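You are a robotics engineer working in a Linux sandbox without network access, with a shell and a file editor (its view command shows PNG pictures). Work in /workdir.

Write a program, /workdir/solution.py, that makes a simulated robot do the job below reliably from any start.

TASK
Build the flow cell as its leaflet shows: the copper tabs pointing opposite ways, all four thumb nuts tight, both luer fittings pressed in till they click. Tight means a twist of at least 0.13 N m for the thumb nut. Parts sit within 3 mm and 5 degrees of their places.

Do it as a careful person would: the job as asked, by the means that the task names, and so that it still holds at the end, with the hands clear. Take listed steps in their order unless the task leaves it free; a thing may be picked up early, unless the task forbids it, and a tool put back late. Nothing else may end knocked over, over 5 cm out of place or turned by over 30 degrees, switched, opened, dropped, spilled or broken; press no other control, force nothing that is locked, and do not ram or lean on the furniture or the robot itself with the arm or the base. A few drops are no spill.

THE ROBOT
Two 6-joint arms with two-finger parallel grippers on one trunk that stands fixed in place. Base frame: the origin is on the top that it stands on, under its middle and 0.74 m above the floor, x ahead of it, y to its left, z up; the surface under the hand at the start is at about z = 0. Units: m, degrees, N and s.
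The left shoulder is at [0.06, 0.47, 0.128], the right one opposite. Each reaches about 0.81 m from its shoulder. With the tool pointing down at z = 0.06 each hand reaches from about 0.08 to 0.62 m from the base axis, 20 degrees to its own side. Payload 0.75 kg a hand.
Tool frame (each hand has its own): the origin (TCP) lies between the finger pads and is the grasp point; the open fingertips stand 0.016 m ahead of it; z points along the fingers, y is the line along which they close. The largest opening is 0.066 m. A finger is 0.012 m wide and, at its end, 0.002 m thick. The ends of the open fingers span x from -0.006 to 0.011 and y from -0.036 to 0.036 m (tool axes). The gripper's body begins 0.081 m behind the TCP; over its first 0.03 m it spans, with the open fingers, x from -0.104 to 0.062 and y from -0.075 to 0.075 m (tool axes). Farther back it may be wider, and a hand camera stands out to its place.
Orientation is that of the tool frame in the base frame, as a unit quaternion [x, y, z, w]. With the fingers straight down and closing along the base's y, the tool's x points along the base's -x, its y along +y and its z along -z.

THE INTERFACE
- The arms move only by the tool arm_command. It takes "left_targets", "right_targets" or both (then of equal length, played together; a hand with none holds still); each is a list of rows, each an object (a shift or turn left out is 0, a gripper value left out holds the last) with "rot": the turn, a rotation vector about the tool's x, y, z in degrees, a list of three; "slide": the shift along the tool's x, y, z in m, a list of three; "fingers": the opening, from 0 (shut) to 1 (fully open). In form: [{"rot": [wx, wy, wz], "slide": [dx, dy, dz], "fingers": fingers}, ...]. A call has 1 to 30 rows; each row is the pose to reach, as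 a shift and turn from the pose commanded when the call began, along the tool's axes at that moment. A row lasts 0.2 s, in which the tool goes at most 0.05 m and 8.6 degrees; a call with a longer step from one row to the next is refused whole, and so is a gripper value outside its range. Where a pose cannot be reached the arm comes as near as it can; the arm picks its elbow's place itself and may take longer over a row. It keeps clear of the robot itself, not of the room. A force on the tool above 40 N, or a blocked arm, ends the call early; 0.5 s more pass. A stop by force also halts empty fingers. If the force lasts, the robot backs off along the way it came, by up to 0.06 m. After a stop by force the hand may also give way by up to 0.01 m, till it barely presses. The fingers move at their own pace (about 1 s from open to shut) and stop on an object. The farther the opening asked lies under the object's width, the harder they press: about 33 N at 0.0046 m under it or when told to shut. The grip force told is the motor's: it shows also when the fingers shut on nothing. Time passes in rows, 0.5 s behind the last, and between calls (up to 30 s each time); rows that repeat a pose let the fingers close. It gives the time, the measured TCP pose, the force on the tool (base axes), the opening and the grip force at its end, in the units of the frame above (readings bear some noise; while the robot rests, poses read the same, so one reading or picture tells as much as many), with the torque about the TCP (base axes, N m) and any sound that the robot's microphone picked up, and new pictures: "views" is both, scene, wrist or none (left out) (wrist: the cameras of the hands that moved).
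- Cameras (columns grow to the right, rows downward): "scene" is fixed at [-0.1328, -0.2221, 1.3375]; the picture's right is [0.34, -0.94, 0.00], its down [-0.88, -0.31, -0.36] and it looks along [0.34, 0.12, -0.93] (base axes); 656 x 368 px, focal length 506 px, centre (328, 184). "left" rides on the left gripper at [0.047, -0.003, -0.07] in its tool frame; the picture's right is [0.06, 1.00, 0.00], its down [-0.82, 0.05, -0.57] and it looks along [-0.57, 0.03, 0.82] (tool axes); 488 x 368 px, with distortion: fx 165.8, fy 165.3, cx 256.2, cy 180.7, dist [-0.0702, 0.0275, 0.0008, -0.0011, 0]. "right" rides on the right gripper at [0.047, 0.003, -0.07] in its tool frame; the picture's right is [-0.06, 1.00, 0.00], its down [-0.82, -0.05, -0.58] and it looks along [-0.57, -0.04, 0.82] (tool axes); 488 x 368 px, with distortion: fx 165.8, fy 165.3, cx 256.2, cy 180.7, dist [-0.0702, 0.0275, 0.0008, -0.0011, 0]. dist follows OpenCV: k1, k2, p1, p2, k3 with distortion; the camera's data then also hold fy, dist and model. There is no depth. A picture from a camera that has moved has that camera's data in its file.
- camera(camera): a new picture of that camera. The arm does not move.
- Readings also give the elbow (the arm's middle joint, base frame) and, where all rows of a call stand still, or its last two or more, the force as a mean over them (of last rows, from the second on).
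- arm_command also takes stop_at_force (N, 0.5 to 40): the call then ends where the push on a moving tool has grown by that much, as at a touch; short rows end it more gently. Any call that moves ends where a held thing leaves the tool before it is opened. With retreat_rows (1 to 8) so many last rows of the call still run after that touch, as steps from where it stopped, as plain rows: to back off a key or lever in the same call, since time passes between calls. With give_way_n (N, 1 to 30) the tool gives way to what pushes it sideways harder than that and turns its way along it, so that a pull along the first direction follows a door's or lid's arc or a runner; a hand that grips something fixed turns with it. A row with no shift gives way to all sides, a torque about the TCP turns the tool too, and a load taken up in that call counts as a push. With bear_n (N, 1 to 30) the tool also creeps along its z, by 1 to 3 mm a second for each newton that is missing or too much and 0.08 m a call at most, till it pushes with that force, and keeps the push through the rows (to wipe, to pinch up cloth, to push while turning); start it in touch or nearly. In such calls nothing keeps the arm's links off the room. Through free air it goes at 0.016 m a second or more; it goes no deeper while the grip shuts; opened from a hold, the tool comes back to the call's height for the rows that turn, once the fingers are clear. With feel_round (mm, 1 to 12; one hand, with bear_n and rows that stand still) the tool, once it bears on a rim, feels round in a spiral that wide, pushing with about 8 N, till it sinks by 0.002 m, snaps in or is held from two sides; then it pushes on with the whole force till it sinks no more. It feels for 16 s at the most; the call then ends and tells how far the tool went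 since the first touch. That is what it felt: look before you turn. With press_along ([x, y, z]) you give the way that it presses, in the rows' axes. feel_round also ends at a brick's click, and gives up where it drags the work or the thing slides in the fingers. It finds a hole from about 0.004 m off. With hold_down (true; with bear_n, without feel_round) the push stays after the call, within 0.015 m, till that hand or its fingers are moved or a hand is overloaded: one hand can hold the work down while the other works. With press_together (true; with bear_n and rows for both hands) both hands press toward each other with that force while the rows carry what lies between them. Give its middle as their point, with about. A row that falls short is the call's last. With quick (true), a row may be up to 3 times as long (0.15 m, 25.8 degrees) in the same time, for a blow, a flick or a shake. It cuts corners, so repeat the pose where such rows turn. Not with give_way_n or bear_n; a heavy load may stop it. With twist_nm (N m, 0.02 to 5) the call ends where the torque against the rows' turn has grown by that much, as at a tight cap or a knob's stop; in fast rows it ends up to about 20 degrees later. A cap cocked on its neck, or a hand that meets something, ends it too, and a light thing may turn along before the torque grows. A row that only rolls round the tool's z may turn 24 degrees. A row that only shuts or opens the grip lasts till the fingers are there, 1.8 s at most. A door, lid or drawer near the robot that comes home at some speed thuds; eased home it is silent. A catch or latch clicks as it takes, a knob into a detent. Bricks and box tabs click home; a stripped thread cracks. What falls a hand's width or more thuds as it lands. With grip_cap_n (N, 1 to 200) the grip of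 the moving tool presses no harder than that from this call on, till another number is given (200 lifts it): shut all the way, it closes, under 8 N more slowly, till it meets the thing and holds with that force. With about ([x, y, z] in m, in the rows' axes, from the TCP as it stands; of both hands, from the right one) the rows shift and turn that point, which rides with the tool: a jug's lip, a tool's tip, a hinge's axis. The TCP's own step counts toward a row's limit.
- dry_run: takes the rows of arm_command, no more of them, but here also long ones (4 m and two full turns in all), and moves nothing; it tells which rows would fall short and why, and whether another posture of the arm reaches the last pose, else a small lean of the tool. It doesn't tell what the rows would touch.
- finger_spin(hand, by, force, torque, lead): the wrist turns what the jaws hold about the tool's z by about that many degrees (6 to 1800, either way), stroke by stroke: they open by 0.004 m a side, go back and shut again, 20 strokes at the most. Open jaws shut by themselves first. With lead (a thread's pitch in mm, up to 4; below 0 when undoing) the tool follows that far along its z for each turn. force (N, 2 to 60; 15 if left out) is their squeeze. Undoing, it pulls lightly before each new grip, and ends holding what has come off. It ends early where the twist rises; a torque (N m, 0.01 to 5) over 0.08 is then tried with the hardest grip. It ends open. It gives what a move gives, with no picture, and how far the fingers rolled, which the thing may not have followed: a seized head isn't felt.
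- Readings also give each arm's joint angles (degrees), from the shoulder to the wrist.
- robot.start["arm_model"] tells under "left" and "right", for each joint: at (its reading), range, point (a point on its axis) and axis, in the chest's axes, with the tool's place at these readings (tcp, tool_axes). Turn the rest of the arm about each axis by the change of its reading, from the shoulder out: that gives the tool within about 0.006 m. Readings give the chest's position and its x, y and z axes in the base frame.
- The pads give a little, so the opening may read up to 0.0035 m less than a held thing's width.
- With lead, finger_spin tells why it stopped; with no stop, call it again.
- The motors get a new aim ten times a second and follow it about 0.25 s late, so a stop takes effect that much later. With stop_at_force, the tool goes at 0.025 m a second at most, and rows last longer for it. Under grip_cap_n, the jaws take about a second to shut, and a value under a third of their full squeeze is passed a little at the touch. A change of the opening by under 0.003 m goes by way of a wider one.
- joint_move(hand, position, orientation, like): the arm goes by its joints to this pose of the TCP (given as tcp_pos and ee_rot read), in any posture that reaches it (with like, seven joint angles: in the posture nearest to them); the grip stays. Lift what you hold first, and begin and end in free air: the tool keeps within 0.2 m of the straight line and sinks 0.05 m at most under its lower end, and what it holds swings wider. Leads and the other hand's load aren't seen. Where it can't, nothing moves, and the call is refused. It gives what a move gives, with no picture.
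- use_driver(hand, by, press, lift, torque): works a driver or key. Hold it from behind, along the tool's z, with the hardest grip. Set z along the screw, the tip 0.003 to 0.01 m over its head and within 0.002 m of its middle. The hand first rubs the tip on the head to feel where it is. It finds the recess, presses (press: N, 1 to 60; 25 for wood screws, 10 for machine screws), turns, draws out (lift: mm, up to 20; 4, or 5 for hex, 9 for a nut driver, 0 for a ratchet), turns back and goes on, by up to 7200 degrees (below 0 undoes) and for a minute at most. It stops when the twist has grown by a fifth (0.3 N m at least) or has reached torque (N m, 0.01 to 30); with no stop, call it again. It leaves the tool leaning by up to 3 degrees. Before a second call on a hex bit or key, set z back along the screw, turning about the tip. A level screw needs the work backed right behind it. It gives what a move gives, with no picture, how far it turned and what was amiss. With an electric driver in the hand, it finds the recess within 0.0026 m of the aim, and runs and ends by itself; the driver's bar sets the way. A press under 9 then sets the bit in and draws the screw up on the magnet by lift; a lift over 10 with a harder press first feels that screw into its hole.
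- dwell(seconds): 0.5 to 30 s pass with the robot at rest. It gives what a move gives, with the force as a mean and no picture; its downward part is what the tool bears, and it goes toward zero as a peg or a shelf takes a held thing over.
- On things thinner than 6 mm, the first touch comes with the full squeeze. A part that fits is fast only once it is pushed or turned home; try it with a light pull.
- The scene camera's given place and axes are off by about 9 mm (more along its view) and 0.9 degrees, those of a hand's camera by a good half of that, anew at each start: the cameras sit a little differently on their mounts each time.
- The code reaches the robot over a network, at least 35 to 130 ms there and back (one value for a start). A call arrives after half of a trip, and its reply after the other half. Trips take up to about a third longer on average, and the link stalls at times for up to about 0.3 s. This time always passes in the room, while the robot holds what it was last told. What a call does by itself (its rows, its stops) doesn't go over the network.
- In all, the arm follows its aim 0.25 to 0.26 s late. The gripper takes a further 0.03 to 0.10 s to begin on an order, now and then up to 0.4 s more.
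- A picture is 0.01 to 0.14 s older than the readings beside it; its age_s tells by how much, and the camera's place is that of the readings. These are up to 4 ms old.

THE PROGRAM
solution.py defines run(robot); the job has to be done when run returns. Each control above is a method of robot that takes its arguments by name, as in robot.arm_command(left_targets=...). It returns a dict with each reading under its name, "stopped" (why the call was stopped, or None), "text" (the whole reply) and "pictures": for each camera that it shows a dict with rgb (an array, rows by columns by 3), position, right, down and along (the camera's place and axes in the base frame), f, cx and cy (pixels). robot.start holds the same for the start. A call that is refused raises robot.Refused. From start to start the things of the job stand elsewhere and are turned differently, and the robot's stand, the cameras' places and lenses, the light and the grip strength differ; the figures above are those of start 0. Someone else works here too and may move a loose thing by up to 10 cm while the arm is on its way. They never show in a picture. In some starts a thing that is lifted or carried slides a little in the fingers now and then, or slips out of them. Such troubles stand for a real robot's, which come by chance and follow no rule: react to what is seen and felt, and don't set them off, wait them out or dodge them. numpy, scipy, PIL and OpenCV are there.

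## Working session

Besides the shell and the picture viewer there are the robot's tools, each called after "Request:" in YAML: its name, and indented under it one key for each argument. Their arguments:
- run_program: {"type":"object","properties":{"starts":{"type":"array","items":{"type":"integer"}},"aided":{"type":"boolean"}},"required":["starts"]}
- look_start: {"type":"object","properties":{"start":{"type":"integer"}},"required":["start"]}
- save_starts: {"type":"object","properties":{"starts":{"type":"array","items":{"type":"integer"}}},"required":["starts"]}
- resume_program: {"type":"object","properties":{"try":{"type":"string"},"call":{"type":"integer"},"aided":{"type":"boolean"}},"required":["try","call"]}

Start 0 reads:
clock: 0.0
left_tcp_pos: [0.3312, 0.1237, 0.275]
left_ee_rot: [0.003, 1.0, 0.009, -0.007]
left_wrist_force: [0.8, -1.0, 0.1]
left_torque: [0.04, -0.01, 0.0]
left_grip_width: 0.0658
left_grip_force: 0.0
left_joint angles: [51.9, 19.6, 0.0, 54.2, 0.1, 107.6, 51.6]
left_elbow: [0.1565, 0.3475, 0.3935]
right_tcp_pos: [0.3126, -0.1635, 0.2294]
right_ee_rot: [-0.003, 1.0, -0.008, -0.007]
right_wrist_force: [0.3, -0.6, 0.1]
right_torque: [0.01, -0.02, -0.01]
right_grip_width: 0.0658
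right_grip_force: 0.1
right_joint angles: [50.5, 8.2, 0.0, 79.4, 0.0, 93.7, 50.1]
right_elbow: [0.1263, -0.3919, 0.4183]
chest position: [0.0001, -0.0, 0.1281]
chest axes: [[1.0, 0.0, 0.0], [0.0, 1.0, 0.0], [0.0, 0.0, 1.0]]
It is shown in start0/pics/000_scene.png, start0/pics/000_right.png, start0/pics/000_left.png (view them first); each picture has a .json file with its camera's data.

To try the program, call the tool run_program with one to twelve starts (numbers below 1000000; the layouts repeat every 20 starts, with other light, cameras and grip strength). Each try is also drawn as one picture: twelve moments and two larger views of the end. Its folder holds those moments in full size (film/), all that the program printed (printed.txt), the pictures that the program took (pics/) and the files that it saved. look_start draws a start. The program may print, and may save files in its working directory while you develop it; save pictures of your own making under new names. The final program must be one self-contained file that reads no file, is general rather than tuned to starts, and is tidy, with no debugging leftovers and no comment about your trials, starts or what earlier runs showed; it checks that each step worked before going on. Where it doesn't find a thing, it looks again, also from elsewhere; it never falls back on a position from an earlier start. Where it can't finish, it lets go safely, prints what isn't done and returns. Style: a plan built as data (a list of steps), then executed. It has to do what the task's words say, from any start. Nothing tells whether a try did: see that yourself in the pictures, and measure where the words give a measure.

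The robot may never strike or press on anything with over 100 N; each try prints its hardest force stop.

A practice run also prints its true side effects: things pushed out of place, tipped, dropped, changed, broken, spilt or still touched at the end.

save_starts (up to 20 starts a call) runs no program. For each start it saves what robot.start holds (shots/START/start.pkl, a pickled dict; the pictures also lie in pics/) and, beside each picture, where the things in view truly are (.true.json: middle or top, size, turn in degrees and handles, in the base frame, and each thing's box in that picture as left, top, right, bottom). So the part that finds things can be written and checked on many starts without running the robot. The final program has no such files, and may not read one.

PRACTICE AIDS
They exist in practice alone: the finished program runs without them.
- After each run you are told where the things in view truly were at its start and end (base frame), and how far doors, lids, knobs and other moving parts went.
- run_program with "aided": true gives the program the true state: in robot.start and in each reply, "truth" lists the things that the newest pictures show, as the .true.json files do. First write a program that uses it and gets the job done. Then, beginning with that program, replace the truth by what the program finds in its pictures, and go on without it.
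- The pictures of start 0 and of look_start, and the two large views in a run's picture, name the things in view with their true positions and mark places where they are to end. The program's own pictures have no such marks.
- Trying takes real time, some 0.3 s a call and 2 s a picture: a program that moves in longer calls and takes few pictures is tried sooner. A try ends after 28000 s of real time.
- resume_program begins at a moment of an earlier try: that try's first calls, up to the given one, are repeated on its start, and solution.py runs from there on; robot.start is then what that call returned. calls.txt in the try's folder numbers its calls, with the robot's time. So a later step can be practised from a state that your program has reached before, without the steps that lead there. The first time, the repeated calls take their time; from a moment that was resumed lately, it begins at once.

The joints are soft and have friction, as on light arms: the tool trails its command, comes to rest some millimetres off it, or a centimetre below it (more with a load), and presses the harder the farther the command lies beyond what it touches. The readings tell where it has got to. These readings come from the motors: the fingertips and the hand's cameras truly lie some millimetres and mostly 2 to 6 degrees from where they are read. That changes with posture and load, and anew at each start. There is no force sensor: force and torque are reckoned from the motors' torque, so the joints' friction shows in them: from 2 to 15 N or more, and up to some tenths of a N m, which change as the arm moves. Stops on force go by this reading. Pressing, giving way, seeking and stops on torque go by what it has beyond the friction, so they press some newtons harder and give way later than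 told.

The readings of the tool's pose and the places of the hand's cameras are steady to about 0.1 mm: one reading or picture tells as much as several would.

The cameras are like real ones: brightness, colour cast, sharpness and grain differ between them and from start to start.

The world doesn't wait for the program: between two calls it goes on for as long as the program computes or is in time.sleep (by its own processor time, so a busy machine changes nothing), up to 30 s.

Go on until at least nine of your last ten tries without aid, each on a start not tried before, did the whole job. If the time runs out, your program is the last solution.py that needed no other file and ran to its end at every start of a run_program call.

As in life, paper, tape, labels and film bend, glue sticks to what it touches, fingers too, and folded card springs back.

```bash
cd /workdir; ls -laR . | head -50; cat start0/pics/*.json; nproc; free -g; python3 -V
```

```text
.:
total 16
drwxr-xr-x  4 agent agent 4096 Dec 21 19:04 .
drwxr-xr-x 22 root  root  4096 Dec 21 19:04 ..
drwxr-xr-x  2 agent agent 4096 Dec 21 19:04 pics
drwxr-xr-x  3 agent agent 4096 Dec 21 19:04 start0

./pics:
total 8
drwxr-xr-x 2 agent agent 4096 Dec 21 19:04 .
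drwxr-xr-x 4 agent agent 4096 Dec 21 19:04 ..

./start0:
total 12
drwxr-xr-x 3 agent agent 4096 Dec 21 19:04 .
drwxr-xr-x 4 agent agent 4096 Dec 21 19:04 ..
drwxr-xr-x 2 agent agent 4096 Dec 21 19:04 pics

./start0/pics:
total 904
drwxr-xr-x 2 agent agent   4096 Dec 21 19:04 .
drwxr-xr-x 3 agent agent   4096 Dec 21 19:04 ..
-rw-r--r-- 1 agent agent    275 Jan  1  1970 000_left.json
-rw-r--r-- 1 agent agent 247870 Jan  1  1970 000_left.png
-rw-r--r-- 1 agent agent    279 Jan  1  1970 000_right.json
-rw-r--r-- 1 agent agent 254154 Jan  1  1970 000_right.png
-rw-r--r-- 1 agent agent    199 Jan  1  1970 000_scene.json
-rw-r--r-- 1 agent agent 395993 Jan  1  1970 000_scene.png
{"position": [0.285, 0.1198, 0.3452], "right": [-0.0543, 0.9983, 0.0184], "down": [0.8247, 0.0344, 0.5645], "along": [0.563, 0.0458, -0.8252], "f": 165.8, "cx": 256.2, "cy": 180.7, "fy": 165.3, "dist": [-0.0702, 0.0275, 0.0008, -0.0011, 0], "model": "radial", "age_s": 0.078}{"position": [0.2666, -0.1589, 0.2997], "right": [0.0541, 0.9983, -0.0176], "down": [0.8244, -0.0348, 0.565], "along": [0.5634, -0.0452, -0.8249], "f": 165.8, "cx": 256.2, "cy": 180.7, "fy": 165.3, "dist": [-0.0702, 0.0275, 0.0008, -0.0011, 0], "model": "radial", "age_s": 0.081}{"position": [-0.1328, -0.2221, 1.3375], "right": [0.3357, -0.942, 0.0], "down": [-0.8791, -0.3133, -0.3593], "along": [0.3384, 0.1206, -0.9332], "f": 505.5, "cx": 328.0, "cy": 184.0, "age_s": 0.065}2
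               total        used        free      shared  buff/cache   available
Mem:               3           0           3           0           0           3
Swap:              0           0           0
Python 3.13.15
```

View /workdir/start0/pics/000_scene.png

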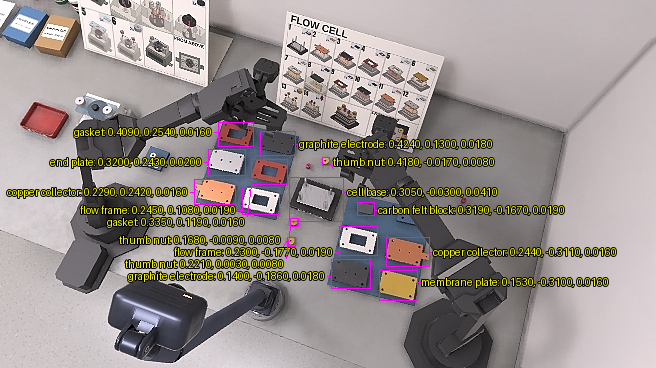

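View /workdir/start0/pics/000_right.png

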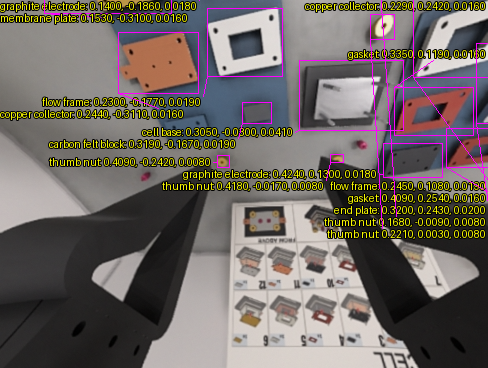

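View /workdir/start0/pics/000_left.png

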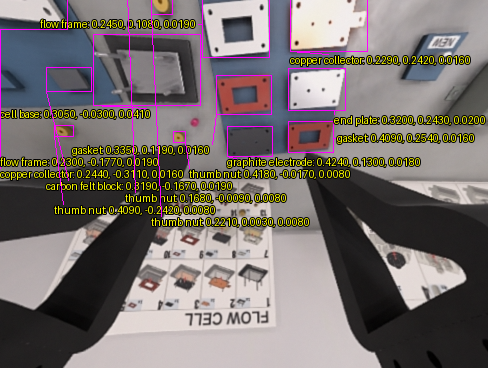

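Request:
save_starts:
  starts: [0,1,2,3,4,5,6,7,8,9,10,11,12,13,14,15,16,17,18,19]

```text
shots/0: start.pkl, pics/000_scene.true.json, pics/000_right.true.json, pics/000_left.true.json
shots/1: start.pkl, pics/000_scene.true.json, pics/000_right.true.json, pics/000_left.true.json
shots/2: start.pkl, pics/000_scene.true.json, pics/000_right.true.json, pics/000_left.true.json
shots/3: start.pkl, pics/000_scene.true.json, pics/000_right.true.json, pics/000_left.true.json
shots/4: start.pkl, pics/000_scene.true.json, pics/000_right.true.json, pics/000_left.true.json
shots/5: start.pkl, pics/000_scene.true.json, pics/000_right.true.json, pics/000_left.true.json
shots/6: start.pkl, pics/000_scene.true.json, pics/000_right.true.json, pics/000_left.true.json
shots/7: start.pkl, pics/000_scene.true.json, pics/000_right.true.json, pics/000_left.true.json
shots/8: start.pkl, pics/000_scene.true.json, pics/000_right.true.json, pics/000_left.true.json
shots/9: start.pkl, pics/000_scene.true.json, pics/000_right.true.json, pics/000_left.true.json
shots/10: start.pkl, pics/000_scene.true.json, pics/000_right.true.json, pics/000_left.true.json
shots/11: start.pkl, pics/000_scene.true.json, pics/000_right.true.json, pics/000_left.true.json
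shots/12: start.pkl, pics/000_scene.true.json, pics/000_right.true.json, pics/000_left.true.json
shots/13: start.pkl, pics/000_scene.true.json, pics/000_right.true.json, pics/000_left.true.json
shots/14: start.pkl, pics/000_scene.true.json, pics/000_right.true.json, pics/000_left.true.json
shots/15: start.pkl, pics/000_scene.true.json, pics/000_right.true.json, pics/000_left.true.json
shots/16: start.pkl, pics/000_scene.true.json, pics/000_right.true.json, pics/000_left.true.json
shots/17: start.pkl, pics/000_scene.true.json, pics/000_right.true.json, pics/000_left.true.json
shots/18: start.pkl, pics/000_scene.true.json, pics/000_right.true.json, pics/000_left.true.json
shots/19: start.pkl, pics/000_scene.true.json, pics/000_right.true.json, pics/000_left.true.json
```

Request:
look_start:
  start: 1

```text
clock: 0.0
left_tcp_pos: [0.3461, 0.0646, 0.2136]
left_ee_rot: [0.004, 1.0, 0.01, -0.008]
left_wrist_force: [0.8, -0.1, 0.8]
left_torque: [0.04, 0.0, 0.03]
left_grip_width: 0.0659
left_grip_force: 0.0
left_joint angles: [54.7, 31.4, 0.0, 47.0, 0.1, 103.0, 54.3]
left_elbow: [0.1774, 0.3013, 0.3531]
right_tcp_pos: [0.325, -0.2629, 0.2665]
right_ee_rot: [-0.002, 1.0, -0.006, -0.007]
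right_wrist_force: [-0.3, -0.2, 0.7]
right_torque: [0.0, 0.0, 0.04]
right_grip_width: 0.0661
right_grip_force: 0.0
right_joint angles: [38.0, -3.3, 0.0, 86.6, 0.0, 97.9, 37.8]
right_elbow: [0.0931, -0.4411, 0.4291]
chest position: [0.0002, -0.0001, 0.1279]
chest axes: [[1.0, 0.0, 0.0], [0.0, 1.0, 0.0], [0.0, 0.0, 1.0]]
pictures: runs/002_start1/pics/000_scene.png, runs/002_start1/pics/000_right.png, runs/002_start1/pics/000_left.png
```

```bash
cd /workdir; ls shots/0 shots/0/pics; cat shots/0/pics/000_scene.true.json; echo; python3 -c "
import pickle
s=pickle.load(open('shots/0/start.pkl','rb'))
for k,v in s.items():
    if k=='pictures':
        for c,p in v.items(): print(c,{a:(b if a!='rgb' else b.shape) for a,b in p.items()})
    else: print(k,':',v)
"; pip list 2>/dev/null
```

```text
shots/0:
pics
start.pkl

shots/0/pics:
000_left.json
000_left.png
000_left.true.json
000_right.json
000_right.png
000_right.true.json
000_scene.json
000_scene.png
000_scene.true.json
{"time_s": 0.0, "things": [{"name": "cell base", "centre": [0.305, -0.03, 0.041], "size": [0.124, 0.092, 0.082], "yaw": -90.0, "tilt": 0, "foot_top_z": [0.0, 0.082], "box": [289, 177, 343, 221]}, {"name": "copper collector", "centre": [0.229, 0.242, 0.016], "size": [0.11, 0.058, 0.002], "yaw": 97.0, "tilt": 0, "foot_top_z": [0.015, 0.017], "box": [194, 179, 235, 204]}, {"name": "graphite electrode", "centre": [0.14, -0.186, 0.018], "size": [0.09, 0.058, 0.005], "yaw": -84.0, "tilt": 0, "foot_top_z": [0.015, 0.02], "box": [331, 259, 370, 288]}, {"name": "gasket", "centre": [0.335, 0.119, 0.016], "size": [0.09, 0.058, 0.002], "yaw": -83.0, "tilt": 0, "foot_top_z": [0.015, 0.017], "box": [251, 159, 287, 184]}, {"name": "flow frame", "centre": [0.245, 0.108, 0.019], "size": [0.09, 0.058, 0.008], "yaw": -83.0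, "tilt": 0, "foot_top_z": [0.015, 0.023], "box": [242, 187, 279, 214]}, {"name": "membrane plate", "centre": [0.153, -0.31, 0.016], "size": [0.09, 0.058, 0.002], "yaw": -84.0, "tilt": 0, "foot_top_z": [0.015, 0.017], "box": [379, 270, 417, 300]}, {"name": "flow frame", "centre": [0.23, -0.177, 0.019], "size": [0.09, 0.058, 0.008], "yaw": -84.0, "tilt": 0, "foot_top_z": [0.015, 0.023], "box": [339, 226, 377, 255]}, {"name": "gasket", "centre": [0.409, 0.254, 0.016], "size": [0.09, 0.058, 0.002], "yaw": -83.0, "tilt": 0, "foot_top_z": [0.015, 0.017], "box": [218, 122, 253, 146]}, {"name": "graphite electrode", "centre": [0.424, 0.13, 0.018], "size": [0.09, 0.058, 0.005], "yaw": -83.0, "tilt": 0, "foot_top_z": [0.015, 0.02], "box": [260, 131, 295, 155]}, {"name": "copper collector", "centre": [0.244, -0.311, 0.016], "size": [0.11, 0.058, 0.002], "yaw": -84.0, "tilt": 0, "foot_top_z": [0.015, 0.017], "box": [386, 237, 429, 266]}, {"name": "end plate", "centre": [0.32, 0.243, 0.02], "size": [0.09, 0.058, 0.01], "yaw": -83.0, "tilt": 0, "foot_top_z": [0.015, 0.025], "box": [208, 149, 245, 175]}, {"name": "carbon felt block", "centre": [0.319, -0.167, 0.019], "size": [0.043, 0.027, 0.007], "yaw": -84.0, "tilt": 0, "foot_top_z": [0.015, 0.022], "box": [357, 202, 374, 215]}, {"name": "thumb nut", "centre": [0.418, -0.017, 0.008], "size": [0.021, 0.021, 0.016], "yaw": -139.0, "tilt": 0, "foot_top_z": [0.0, 0.016], "box": [322, 157, 329, 165]}, {"name": "thumb nut", "centre": [0.168, -0.009, 0.008], "size": [0.021, 0.021, 0.016], "yaw": -121.0, "tilt": 0, "foot_top_z": [0.0, 0.016], "box": [287, 237, 295, 246]}, {"name": "thumb nut", "centre": [0.409, -0.242, 0.008], "size": [0.021, 0.021, 0.016], "yaw": 90.0, "tilt": 0, "foot_top_z": [0.0, 0.016]}, {"name": "thumb nut", "centre":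 [0.221, 0.003, 0.008], "size": [0.021, 0.021, 0.016], "yaw": 112.0, "tilt": 0, "foot_top_z": [0.0, 0.016], "box": [290, 218, 298, 226]}]}
stopped : None
text : clock: 0.0
left_tcp_pos: [0.3312, 0.1237, 0.275]
left_ee_rot: [0.003, 1.0, 0.009, -0.007]
left_wrist_force: [0.8, -1.0, 0.1]
left_torque: [0.04, -0.01, 0.0]
left_grip_width: 0.0658
left_grip_force: 0.0
left_joint angles: [51.9, 19.6, 0.0, 54.2, 0.1, 107.6, 51.6]
left_elbow: [0.1565, 0.3475, 0.3935]
right_tcp_pos: [0.3126, -0.1635, 0.2294]
right_ee_rot: [-0.003, 1.0, -0.008, -0.007]
right_wrist_force: [0.3, -0.6, 0.1]
right_torque: [0.01, -0.02, -0.01]
right_grip_width: 0.0658
right_grip_force: 0.1
right_joint angles: [50.5, 8.2, 0.0, 79.4, 0.0, 93.7, 50.1]
right_elbow: [0.1263, -0.3919, 0.4183]
chest position: [0.0001, -0.0, 0.1281]
chest axes: [[1.0, 0.0, 0.0], [0.0, 1.0, 0.0], [0.0, 0.0, 1.0]]
clock : 0.0
left_tcp_pos : [0.3312, 0.1237, 0.275]
left_ee_rot : [0.003, 1.0, 0.009, -0.007]
left_wrist_force : [0.8, -1.0, 0.1]
left_torque : [0.04, -0.01, 0.0]
left_grip_width : 0.0658
left_grip_force : 0.0
left_joint angles : [51.9, 19.6, 0.0, 54.2, 0.1, 107.6, 51.6]
left_elbow : [0.1565, 0.3475, 0.3935]
right_tcp_pos : [0.3126, -0.1635, 0.2294]
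right_ee_rot : [-0.003, 1.0, -0.008, -0.007]
right_wrist_force : [0.3, -0.6, 0.1]
right_torque : [0.01, -0.02, -0.01]
right_grip_width : 0.0658
right_grip_force : 0.1
right_joint angles : [50.5, 8.2, 0.0, 79.4, 0.0, 93.7, 50.1]
right_elbow : [0.1263, -0.3919, 0.4183]
chest position : [0.0001, -0.0, 0.1281]
chest axes : [[1.0, 0.0, 0.0], [0.0, 1.0, 0.0], [0.0, 0.0, 1.0]]
scene {'position': array([-0.1328, -0.2221,  1.3375]), 'right': array([ 0.3357, -0.942 ,  0.    ]), 'down': array([-0.8791, -0.3133, -0.3593]), 'along': array([ 0.3384,  0.1206, -0.9332]), 'f': 505.5, 'cx': 328.0, 'cy': 184.0, 'age_s': 0.065, 'rgb': (368, 656, 3)}
right {'position': array([ 0.2666, -0.1589,  0.2997]), 'right': array([ 0.0541,  0.9983, -0.0176]), 'down': array([ 0.8244, -0.0348,  0.565 ]), 'along': array([ 0.5634, -0.0452, -0.8249]), 'f': 165.8, 'cx': 256.2, 'cy': 180.7, 'fy': 165.3, 'dist': array([-0.0702,  0.0275,  0.0008, -0.0011,  0.    ]), 'model': 'radial', 'age_s': 0.081, 'rgb': (368, 488, 3)}
left {'position': array([0.285 , 0.1198, 0.3452]), 'right': array([-0.0543,  0.9983,  0.0184]), 'down': array([0.8247, 0.0344, 0.5645]), 'along': array([ 0.563 ,  0.0458, -0.8252]), 'f': 165.8, 'cx': 256.2, 'cy': 180.7, 'fy': 165.3, 'dist': array([-0.0702,  0.0275,  0.0008, -0.0011,  0.    ]), 'model': 'radial', 'age_s': 0.078, 'rgb': (368, 488, 3)}
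arm_model : {'left': {'at': [51.91, 19.57, 0.0, 54.19, 0.06, 107.59, 51.61], 'range': [[-175.0, 175.0], [-104.0, 70.0], [0.0, 0.0], [2.0, 178.0], [-175.0, 175.0], [-105.0, 126.0], [-175.0, 175.0]], 'point': [[0.06, 0.47, -0.048], [0.06, 0.47, 0.0], [0.06, 0.47, 0.0], [0.1566, 0.3468, 0.2628], [0.2751, 0.1956, 0.3187], [0.3343, 0.1201, 0.3467], [0.3327, 0.122, 0.242]], 'axis': [[0.0, 0.0, -1.0], [0.787, 0.6169, 0.0], [0.0, 0.0, 0.0], [0.787, 0.6169, 0.0], [-0.5923, 0.7556, -0.2798], [0.7872, 0.6167, -0.0011], [0.0153, -0.0178, 0.9997]], 'slides': [False, False, False, False, False, False, False], 'tcp': [0.3313, 0.1236, 0.147], 'tool_axes': [[-0.9999, 0.0047, 0.0146], [0.005, 0.9998, 0.0177], [-0.0145, 0.0178, -0.9997]]}, 'right': {'at': [50.51, 8.21, 0.0, 79.38, 0.05, 93.66, 50.11], 'range': [[-175.0, 175.0], [-104.0, 70.0], [0.0, 0.0], [2.0, 178.0], [-175.0, 175.0], [-105.0, 126.0], [-175.0, 175.0]], 'point': [[0.06, -0.47, -0.048], [0.06, -0.47, 0.0], [0.06, -0.47, 0.0], [0.1247, -0.3915, 0.2885], [0.2518, -0.2373, 0.2969], [0.3153, -0.1601, 0.3011], [0.3138, -0.1619, 0.1964]], 'axis': [[0.0, 0.0, 1.0], [-0.7717, 0.6359, 0.0], [0.0, 0.0, 0.0], [-0.7717, 0.6359, 0.0], [0.6354, 0.7711, 0.0421], [-0.7718, 0.6359, 0.0008], [-0.0145, -0.0163, -0.9998]], 'slides': [False, False, False, False, False, False, False], 'tcp': [0.3125, -0.1634, 0.1014], 'tool_axes': [[-0.9999, -0.0061, 0.0138], [-0.0064, 0.9998, -0.0162], [-0.0137, -0.0163, -0.9998]]}}
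```

View /workdir/runs/002_start1/pics/000_scene.png

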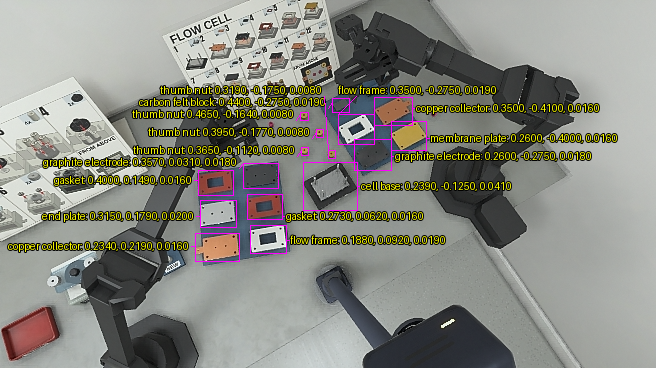

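```bash
cd /workdir; mkdir -p tmp; python3 -c "
from PIL import Image
for k in range(2):
    im=Image.new('RGB',(656*3,368*4))
    for i in range(10):
        a=Image.open(f'shots/{k*10+i}/pics/000_scene.png')
        im.paste(a,((i%3)*656,(i//3)*368))
    im.save(f'tmp/all{k}.png')
a=Image.open('shots/0/pics/000_scene.png').crop((180,0,480,320)).resize((1200,1280),Image.LANCZOS);a.save('tmp/s0.png')
"
python3 - <<'E'
import json,pickle
for s in range(20):
    t=json.load(open(f'/workdir/shots/{s}/pics/000_scene.true.json'))['things']
    st=pickle.load(open(f'/workdir/shots/{s}/start.pkl','rb'))
    print('---',s,st['pictures']['scene']['position'],st['pictures']['scene']['f'],st['left_tcp_pos'],st['right_tcp_pos'], st['arm_model']['left']['point'][1], st['chest position'])
    print('; '.join(f"{x['name'][:9]} {x['centre'][0]:.3f},{x['centre'][1]:.3f},{x['yaw']:.0f}" for x in t))
E
```

```text
--- 0 [-0.1328 -0.2221  1.3375] 505.5 [0.3312, 0.1237, 0.275] [0.3126, -0.1635, 0.2294] [0.06, 0.47, 0.0] [0.0001, -0.0, 0.1281]
cell base 0.305,-0.030,-90; copper co 0.229,0.242,97; graphite  0.140,-0.186,-84; gasket 0.335,0.119,-83; flow fram 0.245,0.108,-83; membrane  0.153,-0.310,-84; flow fram 0.230,-0.177,-84; gasket 0.409,0.254,-83; graphite  0.424,0.130,-83; copper co 0.244,-0.311,-84; end plate 0.320,0.243,-83; carbon fe 0.319,-0.167,-84; thumb nut 0.418,-0.017,-139; thumb nut 0.168,-0.009,-121; thumb nut 0.409,-0.242,90; thumb nut 0.221,0.003,112
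--- 1 [-0.0303  0.0583  0.9968] 374.3 [0.3461, 0.0646, 0.2136] [0.325, -0.2629, 0.2665] [0.06, 0.47, 0.0] [0.0002, -0.0001, 0.1279]
cell base 0.239,-0.125,-89; copper co 0.234,0.219,70; graphite  0.260,-0.275,-90; gasket 0.273,0.062,-110; flow fram 0.188,0.092,-110; membrane  0.260,-0.400,-90; flow fram 0.350,-0.275,-90; gasket 0.400,0.149,-110; graphite  0.357,0.031,-110; copper co 0.350,-0.410,-90; end plate 0.315,0.179,-110; carbon fe 0.440,-0.275,-90; thumb nut 0.395,-0.177,164; thumb nut 0.465,-0.164,155; thumb nut 0.319,-0.175,44; thumb nut 0.365,-0.112,125
--- 2 [-0.0556 -0.2433  1.0153] 482.5 [0.3381, 0.098, 0.2283] [0.3321, -0.2544, 0.2643] [0.06, 0.47, 0.0] [0.0002, -0.0, 0.1281]
cell base 0.297,-0.040,-94; copper co 0.288,0.243,88; graphite  0.165,-0.179,-93; gasket 0.373,0.104,-92; flow fram 0.283,0.108,-92; membrane  0.158,-0.304,-93; flow fram 0.254,-0.184,-93; gasket 0.468,0.225,-92; graphite  0.462,0.100,-92; copper co 0.247,-0.319,-93; end plate 0.378,0.229,-92; carbon fe 0.344,-0.189,-93; thumb nut 0.175,-0.010,165; thumb nut 0.424,-0.052,-76; thumb nut 0.144,0.110,-83; thumb nut 0.430,0.002,177
--- 3 [-0.0488  0.1601  0.9811] 378.2 [0.3299, 0.125, 0.2149] [0.3252, -0.1347, 0.2504] [0.06, 0.47, 0.0] [0.0, 0.0, 0.1279]
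cell base 0.282,-0.035,-17; copper co 0.127,0.272,100; graphite  0.168,-0.246,-71; gasket 0.238,0.154,-80; flow fram 0.149,0.139,-80; membrane  0.209,-0.364,-71; flow fram 0.253,-0.216,-71; gasket 0.306,0.292,-80; graphite  0.327,0.169,-80; copper co 0.297,-0.344,-71; end plate 0.218,0.277,-80; carbon fe 0.338,-0.186,-71; thumb nut 0.161,-0.073,107; thumb nut 0.421,-0.056,-69; thumb nut 0.497,-0.016,-64; thumb nut 0.464,-0.107,-91
--- 4 [ 0.0115 -0.2472  1.0355] 505.5 [0.3409, 0.0903, 0.2277] [0.3289, -0.1258, 0.253] [0.06, 0.47, 0.0] [0.0, 0.0, 0.1281]
cell base 0.302,-0.077,-86; copper co 0.217,0.247,92; graphite  0.274,-0.244,-88; gasket 0.312,0.115,-88; flow fram 0.222,0.112,-88; membrane  0.278,-0.369,-88; flow fram 0.364,-0.241,-88; gasket 0.398,0.243,-88; graphite  0.402,0.118,-88; copper co 0.368,-0.376,-88; end plate 0.308,0.240,-88; carbon fe 0.454,-0.238,-88; thumb nut 0.406,-0.066,94; thumb nut 0.207,-0.040,-141; thumb nut 0.414,-0.016,-180; thumb nut 0.189,-0.184,106
--- 5 [-0.1048  0.1319  0.975 ] 408.0 [0.355, 0.2201, 0.2156] [0.2805, -0.062, 0.2389] [0.06, 0.47, 0.0] [-0.0, -0.0, 0.128]
cell base 0.279,-0.025,-17; copper co 0.120,0.242,117; graphite  0.159,-0.212,-92; gasket 0.261,0.162,-63; flow fram 0.181,0.122,-63; membrane  0.154,-0.337,-92; flow fram 0.249,-0.216,-92; gasket 0.285,0.314,-63; graphite  0.342,0.203,-63; copper co 0.244,-0.350,-92; end plate 0.205,0.274,-63; carbon fe 0.339,-0.219,-92; thumb nut 0.142,-0.108,-154; thumb nut 0.461,-0.032,-124; thumb nut 0.419,-0.178,156; thumb nut 0.482,0.248,-40
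--- 6 [-0.0791 -0.0192  1.3615] 505.5 [0.3191, 0.1512, 0.2152] [0.3379, -0.0953, 0.2137] [0.06, 0.47, 0.0] [-0.0002, 0.0001, 0.1279]
cell base 0.361,-0.033,-66; copper co 0.260,0.250,90; graphite  0.262,-0.228,-84; gasket 0.350,0.115,-90; flow fram 0.260,0.115,-90; membrane  0.275,-0.352,-84; flow fram 0.352,-0.218,-84; gasket 0.440,0.240,-90; graphite  0.440,0.115,-90; copper co 0.366,-0.353,-84; end plate 0.350,0.240,-90; carbon fe 0.441,-0.209,-84; thumb nut 0.569,0.257,173; thumb nut 0.144,-0.028,-142; thumb nut 0.231,-0.020,47; thumb nut 0.132,0.040,98
--- 7 [-0.0902 -0.3183  1.0268] 461.9 [0.284, 0.0507, 0.2699] [0.4047, -0.3994, 0.2618] [0.06, 0.47, 0.0] [0.0001, 0.0, 0.1279]
cell base 0.134,-0.111,-73; copper co 0.244,0.178,94; graphite  0.210,-0.319,-73; gasket 0.342,0.049,-86; flow fram 0.252,0.043,-86; membrane  0.247,-0.439,-73; flow fram 0.296,-0.293,-73; gasket 0.424,0.180,-86; graphite  0.432,0.055,-86; copper co 0.336,-0.421,-73; end plate 0.334,0.174,-86; carbon fe 0.382,-0.266,-73; thumb nut 0.402,-0.109,9; thumb nut 0.513,-0.419,-60; thumb nut 0.348,-0.170,140; thumb nut 0.377,-0.068,-80
--- 8 [0.0171 0.1925 0.98  ] 460.4 [0.3253, 0.1373, 0.2289] [0.3234, -0.1418, 0.2715] [0.06, 0.47, 0.0] [0.0, -0.0001, 0.1279]
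cell base 0.264,-0.028,-80; copper co 0.276,0.272,95; graphite  0.280,-0.172,-92; gasket 0.378,0.146,-85; flow fram 0.288,0.138,-85; membrane  0.276,-0.297,-92; flow fram 0.370,-0.175,-92; gasket 0.456,0.279,-85; graphite  0.468,0.154,-85; copper co 0.366,-0.310,-92; end plate 0.367,0.271,-85; carbon fe 0.460,-0.178,-92; thumb nut 0.459,-0.016,-62; thumb nut 0.124,0.134,129; thumb nut 0.360,-0.062,17; thumb nut 0.430,-0.076,130
--- 9 [-0.0882  0.1112  0.9888] 451.9 [0.3463, 0.0648, 0.2139] [0.3526, -0.2236, 0.2368] [0.06, 0.47, 0.0] [-0.0, 0.0, 0.1281]
cell base 0.308,-0.046,-176; copper co 0.248,0.279,83; graphite  0.277,-0.168,-96; gasket 0.321,0.134,-97; flow fram 0.232,0.145,-97; membrane  0.265,-0.292,-96; flow fram 0.367,-0.177,-96; gasket 0.426,0.247,-97; graphite  0.411,0.123,-97; copper co 0.353,-0.311,-96; end plate 0.336,0.258,-97; carbon fe 0.456,-0.185,-96; thumb nut 0.184,-0.081,-62; thumb nut 0.430,-0.026,64; thumb nut 0.068,-0.097,-90; thumb nut 0.499,-0.059,-9
--- 10 [-0.0376 -0.0552  1.036 ] 431.8 [0.3466, 0.2336, 0.2498] [0.3391, -0.0928, 0.2277] [0.06, 0.47, 0.0] [0.0, -0.0, 0.1279]
cell base 0.336,-0.024,-95; copper co 0.256,0.290,94; graphite  0.258,-0.193,-86; gasket 0.356,0.161,-86; flow fram 0.266,0.155,-86; membrane  0.267,-0.317,-86; flow fram 0.348,-0.187,-86; gasket 0.437,0.292,-86; graphite  0.445,0.167,-86; copper co 0.357,-0.321,-86; end plate 0.347,0.286,-86; carbon fe 0.438,-0.181,-86; thumb nut 0.154,0.068,89; thumb nut 0.225,-0.076,-12; thumb nut 0.121,-0.083,166; thumb nut 0.535,0.252,9
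--- 11 [ 0.0407 -0.1799  1.0181] 466.3 [0.3183, 0.1538, 0.2573] [0.3677, -0.1967, 0.2155] [0.06, 0.47, 0.0] [0.0, 0.0001, 0.128]
cell base 0.265,-0.016,-11; copper co 0.242,0.304,88; graphite  0.279,-0.218,-89; gasket 0.326,0.165,-92; flow fram 0.236,0.169,-92; membrane  0.282,-0.343,-89; flow fram 0.369,-0.216,-89; gasket 0.421,0.287,-92; graphite  0.416,0.162,-92; copper co 0.372,-0.351,-89; end plate 0.331,0.290,-92; carbon fe 0.459,-0.215,-89; thumb nut 0.479,-0.042,12; thumb nut 0.177,-0.126,103; thumb nut 0.072,-0.141,-16; thumb nut 0.534,0.244,-43
--- 12 [-0.1406 -0.0861  1.0204] 453.3 [0.2873, 0.0088, 0.2274] [0.2947, -0.2976, 0.3334] [0.06, 0.47, 0.0] [-0.0001, 0.0001, 0.128]
cell base 0.304,-0.139,-95; copper co 0.142,0.145,114; graphite  0.280,-0.306,-89; gasket 0.280,0.059,-66; flow fram 0.198,0.022,-66; membrane  0.281,-0.431,-89; flow fram 0.370,-0.305,-89; gasket 0.310,0.210,-66; graphite  0.362,0.097,-66; copper co 0.371,-0.440,-89; end plate 0.229,0.173,-66; carbon fe 0.460,-0.304,-89; thumb nut 0.153,-0.202,39; thumb nut 0.417,-0.181,-126; thumb nut 0.396,-0.081,74; thumb nut 0.212,-0.093,84
--- 13 [ 0.0656 -0.0253  1.0219] 484.3 [0.333, 0.1175, 0.2357] [0.2939, -0.1967, 0.2912] [0.06, 0.47, 0.0] [0.0002, -0.0, 0.1281]
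cell base 0.306,-0.028,-86; copper co 0.254,0.250,100; graphite  0.260,-0.175,-90; gasket 0.367,0.133,-80; flow fram 0.278,0.117,-80; membrane  0.260,-0.300,-90; flow fram 0.350,-0.175,-90; gasket 0.433,0.273,-80; graphite  0.455,0.150,-80; copper co 0.350,-0.310,-90; end plate 0.344,0.256,-80; carbon fe 0.440,-0.175,-90; thumb nut 0.390,-0.030,156; thumb nut 0.547,-0.321,-136; thumb nut 0.140,-0.110,-111; thumb nut 0.162,-0.036,44
--- 14 [ 0.0484 -0.4255  1.0967] 472.3 [0.3509, 0.0273, 0.2129] [0.3151, -0.3179, 0.3211] [0.06, 0.47, 0.0] [0.0, 0.0, 0.1281]
cell base 0.138,-0.239,14; copper co 0.260,0.050,90; graphite  0.260,-0.375,-90; gasket 0.350,-0.085,-90; flow fram 0.260,-0.085,-90; membrane  0.260,-0.500,-90; flow fram 0.350,-0.375,-90; gasket 0.440,0.040,-90; graphite  0.440,-0.085,-90; copper co 0.350,-0.510,-90; end plate 0.350,0.040,-90; carbon fe 0.440,-0.375,-90; thumb nut 0.399,0.125,-54; thumb nut 0.551,-0.572,-8; thumb nut 0.389,-0.268,-72; thumb nut 0.312,-0.249,-2
--- 15 [ 0.0296 -0.0645  1.0644] 425.6 [0.3504, 0.0401, 0.2134] [0.2997, -0.1882, 0.2859] [0.06, 0.47, 0.0] [0.0, 0.0001, 0.1279]
cell base 0.346,-0.131,140; copper co 0.205,0.198,90; graphite  0.259,-0.300,-92; gasket 0.296,0.063,-90; flow fram 0.206,0.063,-90; membrane  0.255,-0.425,-92; flow fram 0.349,-0.303,-92; gasket 0.385,0.189,-90; graphite  0.386,0.064,-90; copper co 0.345,-0.438,-92; end plate 0.295,0.188,-90; carbon fe 0.439,-0.306,-92; thumb nut 0.470,-0.140,-119; thumb nut 0.541,-0.406,-128; thumb nut 0.323,-0.028,-89; thumb nut 0.470,-0.039,-142
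--- 16 [-0.009   0.123   0.9995] 379.6 [0.3403, 0.0911, 0.2277] [0.2871, -0.2068, 0.3187] [0.06, 0.47, 0.0] [0.0001, 0.0001, 0.128]
cell base 0.303,-0.040,-85; copper co 0.193,0.259,83; graphite  0.260,-0.175,-90; gasket 0.268,0.115,-97; flow fram 0.178,0.125,-97; membrane  0.260,-0.300,-90; flow fram 0.350,-0.175,-90; gasket 0.371,0.229,-97; graphite  0.357,0.104,-97; copper co 0.350,-0.310,-90; end plate 0.282,0.239,-97; carbon fe 0.440,-0.175,-90; thumb nut 0.143,-0.024,-117; thumb nut 0.122,-0.224,73; thumb nut 0.211,-0.088,-9; thumb nut 0.431,-0.044,74
--- 17 [-0.0258  0.1271  1.1493] 461.8 [0.3944, 0.4689, 0.2021] [0.3222, -0.3574, 0.3323] [0.06, 0.47, 0.0] [-0.0001, 0.0, 0.1281]
cell base 0.200,-0.224,-159; copper co 0.210,0.116,80; graphite  0.254,-0.418,-85; gasket 0.275,-0.033,-100; flow fram 0.186,-0.017,-100; membrane  0.264,-0.543,-85; flow fram 0.343,-0.411,-85; gasket 0.385,0.074,-100; graphite  0.363,-0.049,-100; copper co 0.355,-0.545,-85; end plate 0.297,0.090,-100; carbon fe 0.433,-0.403,-85; thumb nut 0.363,-0.281,-168; thumb nut 0.533,-0.499,-176; thumb nut 0.455,-0.254,60; thumb nut 0.325,-0.183,-84
--- 18 [0.1052 0.0659 1.0611] 365.1 [0.3624, 0.2075, 0.2292] [0.3178, -0.1535, 0.2533] [0.06, 0.47, 0.0] [-0.0001, -0.0, 0.1281]
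cell base 0.273,-0.021,-93; copper co 0.267,0.275,82; graphite  0.267,-0.173,-89; gasket 0.337,0.129,-98; flow fram 0.248,0.142,-98; membrane  0.269,-0.298,-89; flow fram 0.357,-0.171,-89; gasket 0.444,0.240,-98; graphite  0.426,0.116,-98; copper co 0.359,-0.306,-89; end plate 0.355,0.253,-98; carbon fe 0.447,-0.170,-89; thumb nut 0.132,-0.049,71; thumb nut 0.476,-0.002,71; thumb nut 0.415,-0.048,74; thumb nut 0.183,-0.080,100
--- 19 [-0.3532  0.4384  0.6764] 505.5 [0.3402, 0.0957, 0.2558] [0.3262, -0.1333, 0.2654] [0.06, 0.47, 0.0] [0.0001, -0.0003, 0.1282]
cell base 0.289,-0.034,-82; copper co 0.225,0.261,91; graphite  0.187,-0.187,-92; gasket 0.317,0.127,-89; flow fram 0.227,0.126,-89; membrane  0.183,-0.312,-92; flow fram 0.277,-0.190,-92; gasket 0.406,0.254,-89; graphite  0.407,0.129,-89; copper co 0.272,-0.325,-92; end plate 0.316,0.252,-89; carbon fe 0.367,-0.193,-92; thumb nut 0.423,0.013,72; thumb nut 0.165,0.028,-35; thumb nut 0.382,0.003,81; thumb nut 0.394,-0.079,62
```

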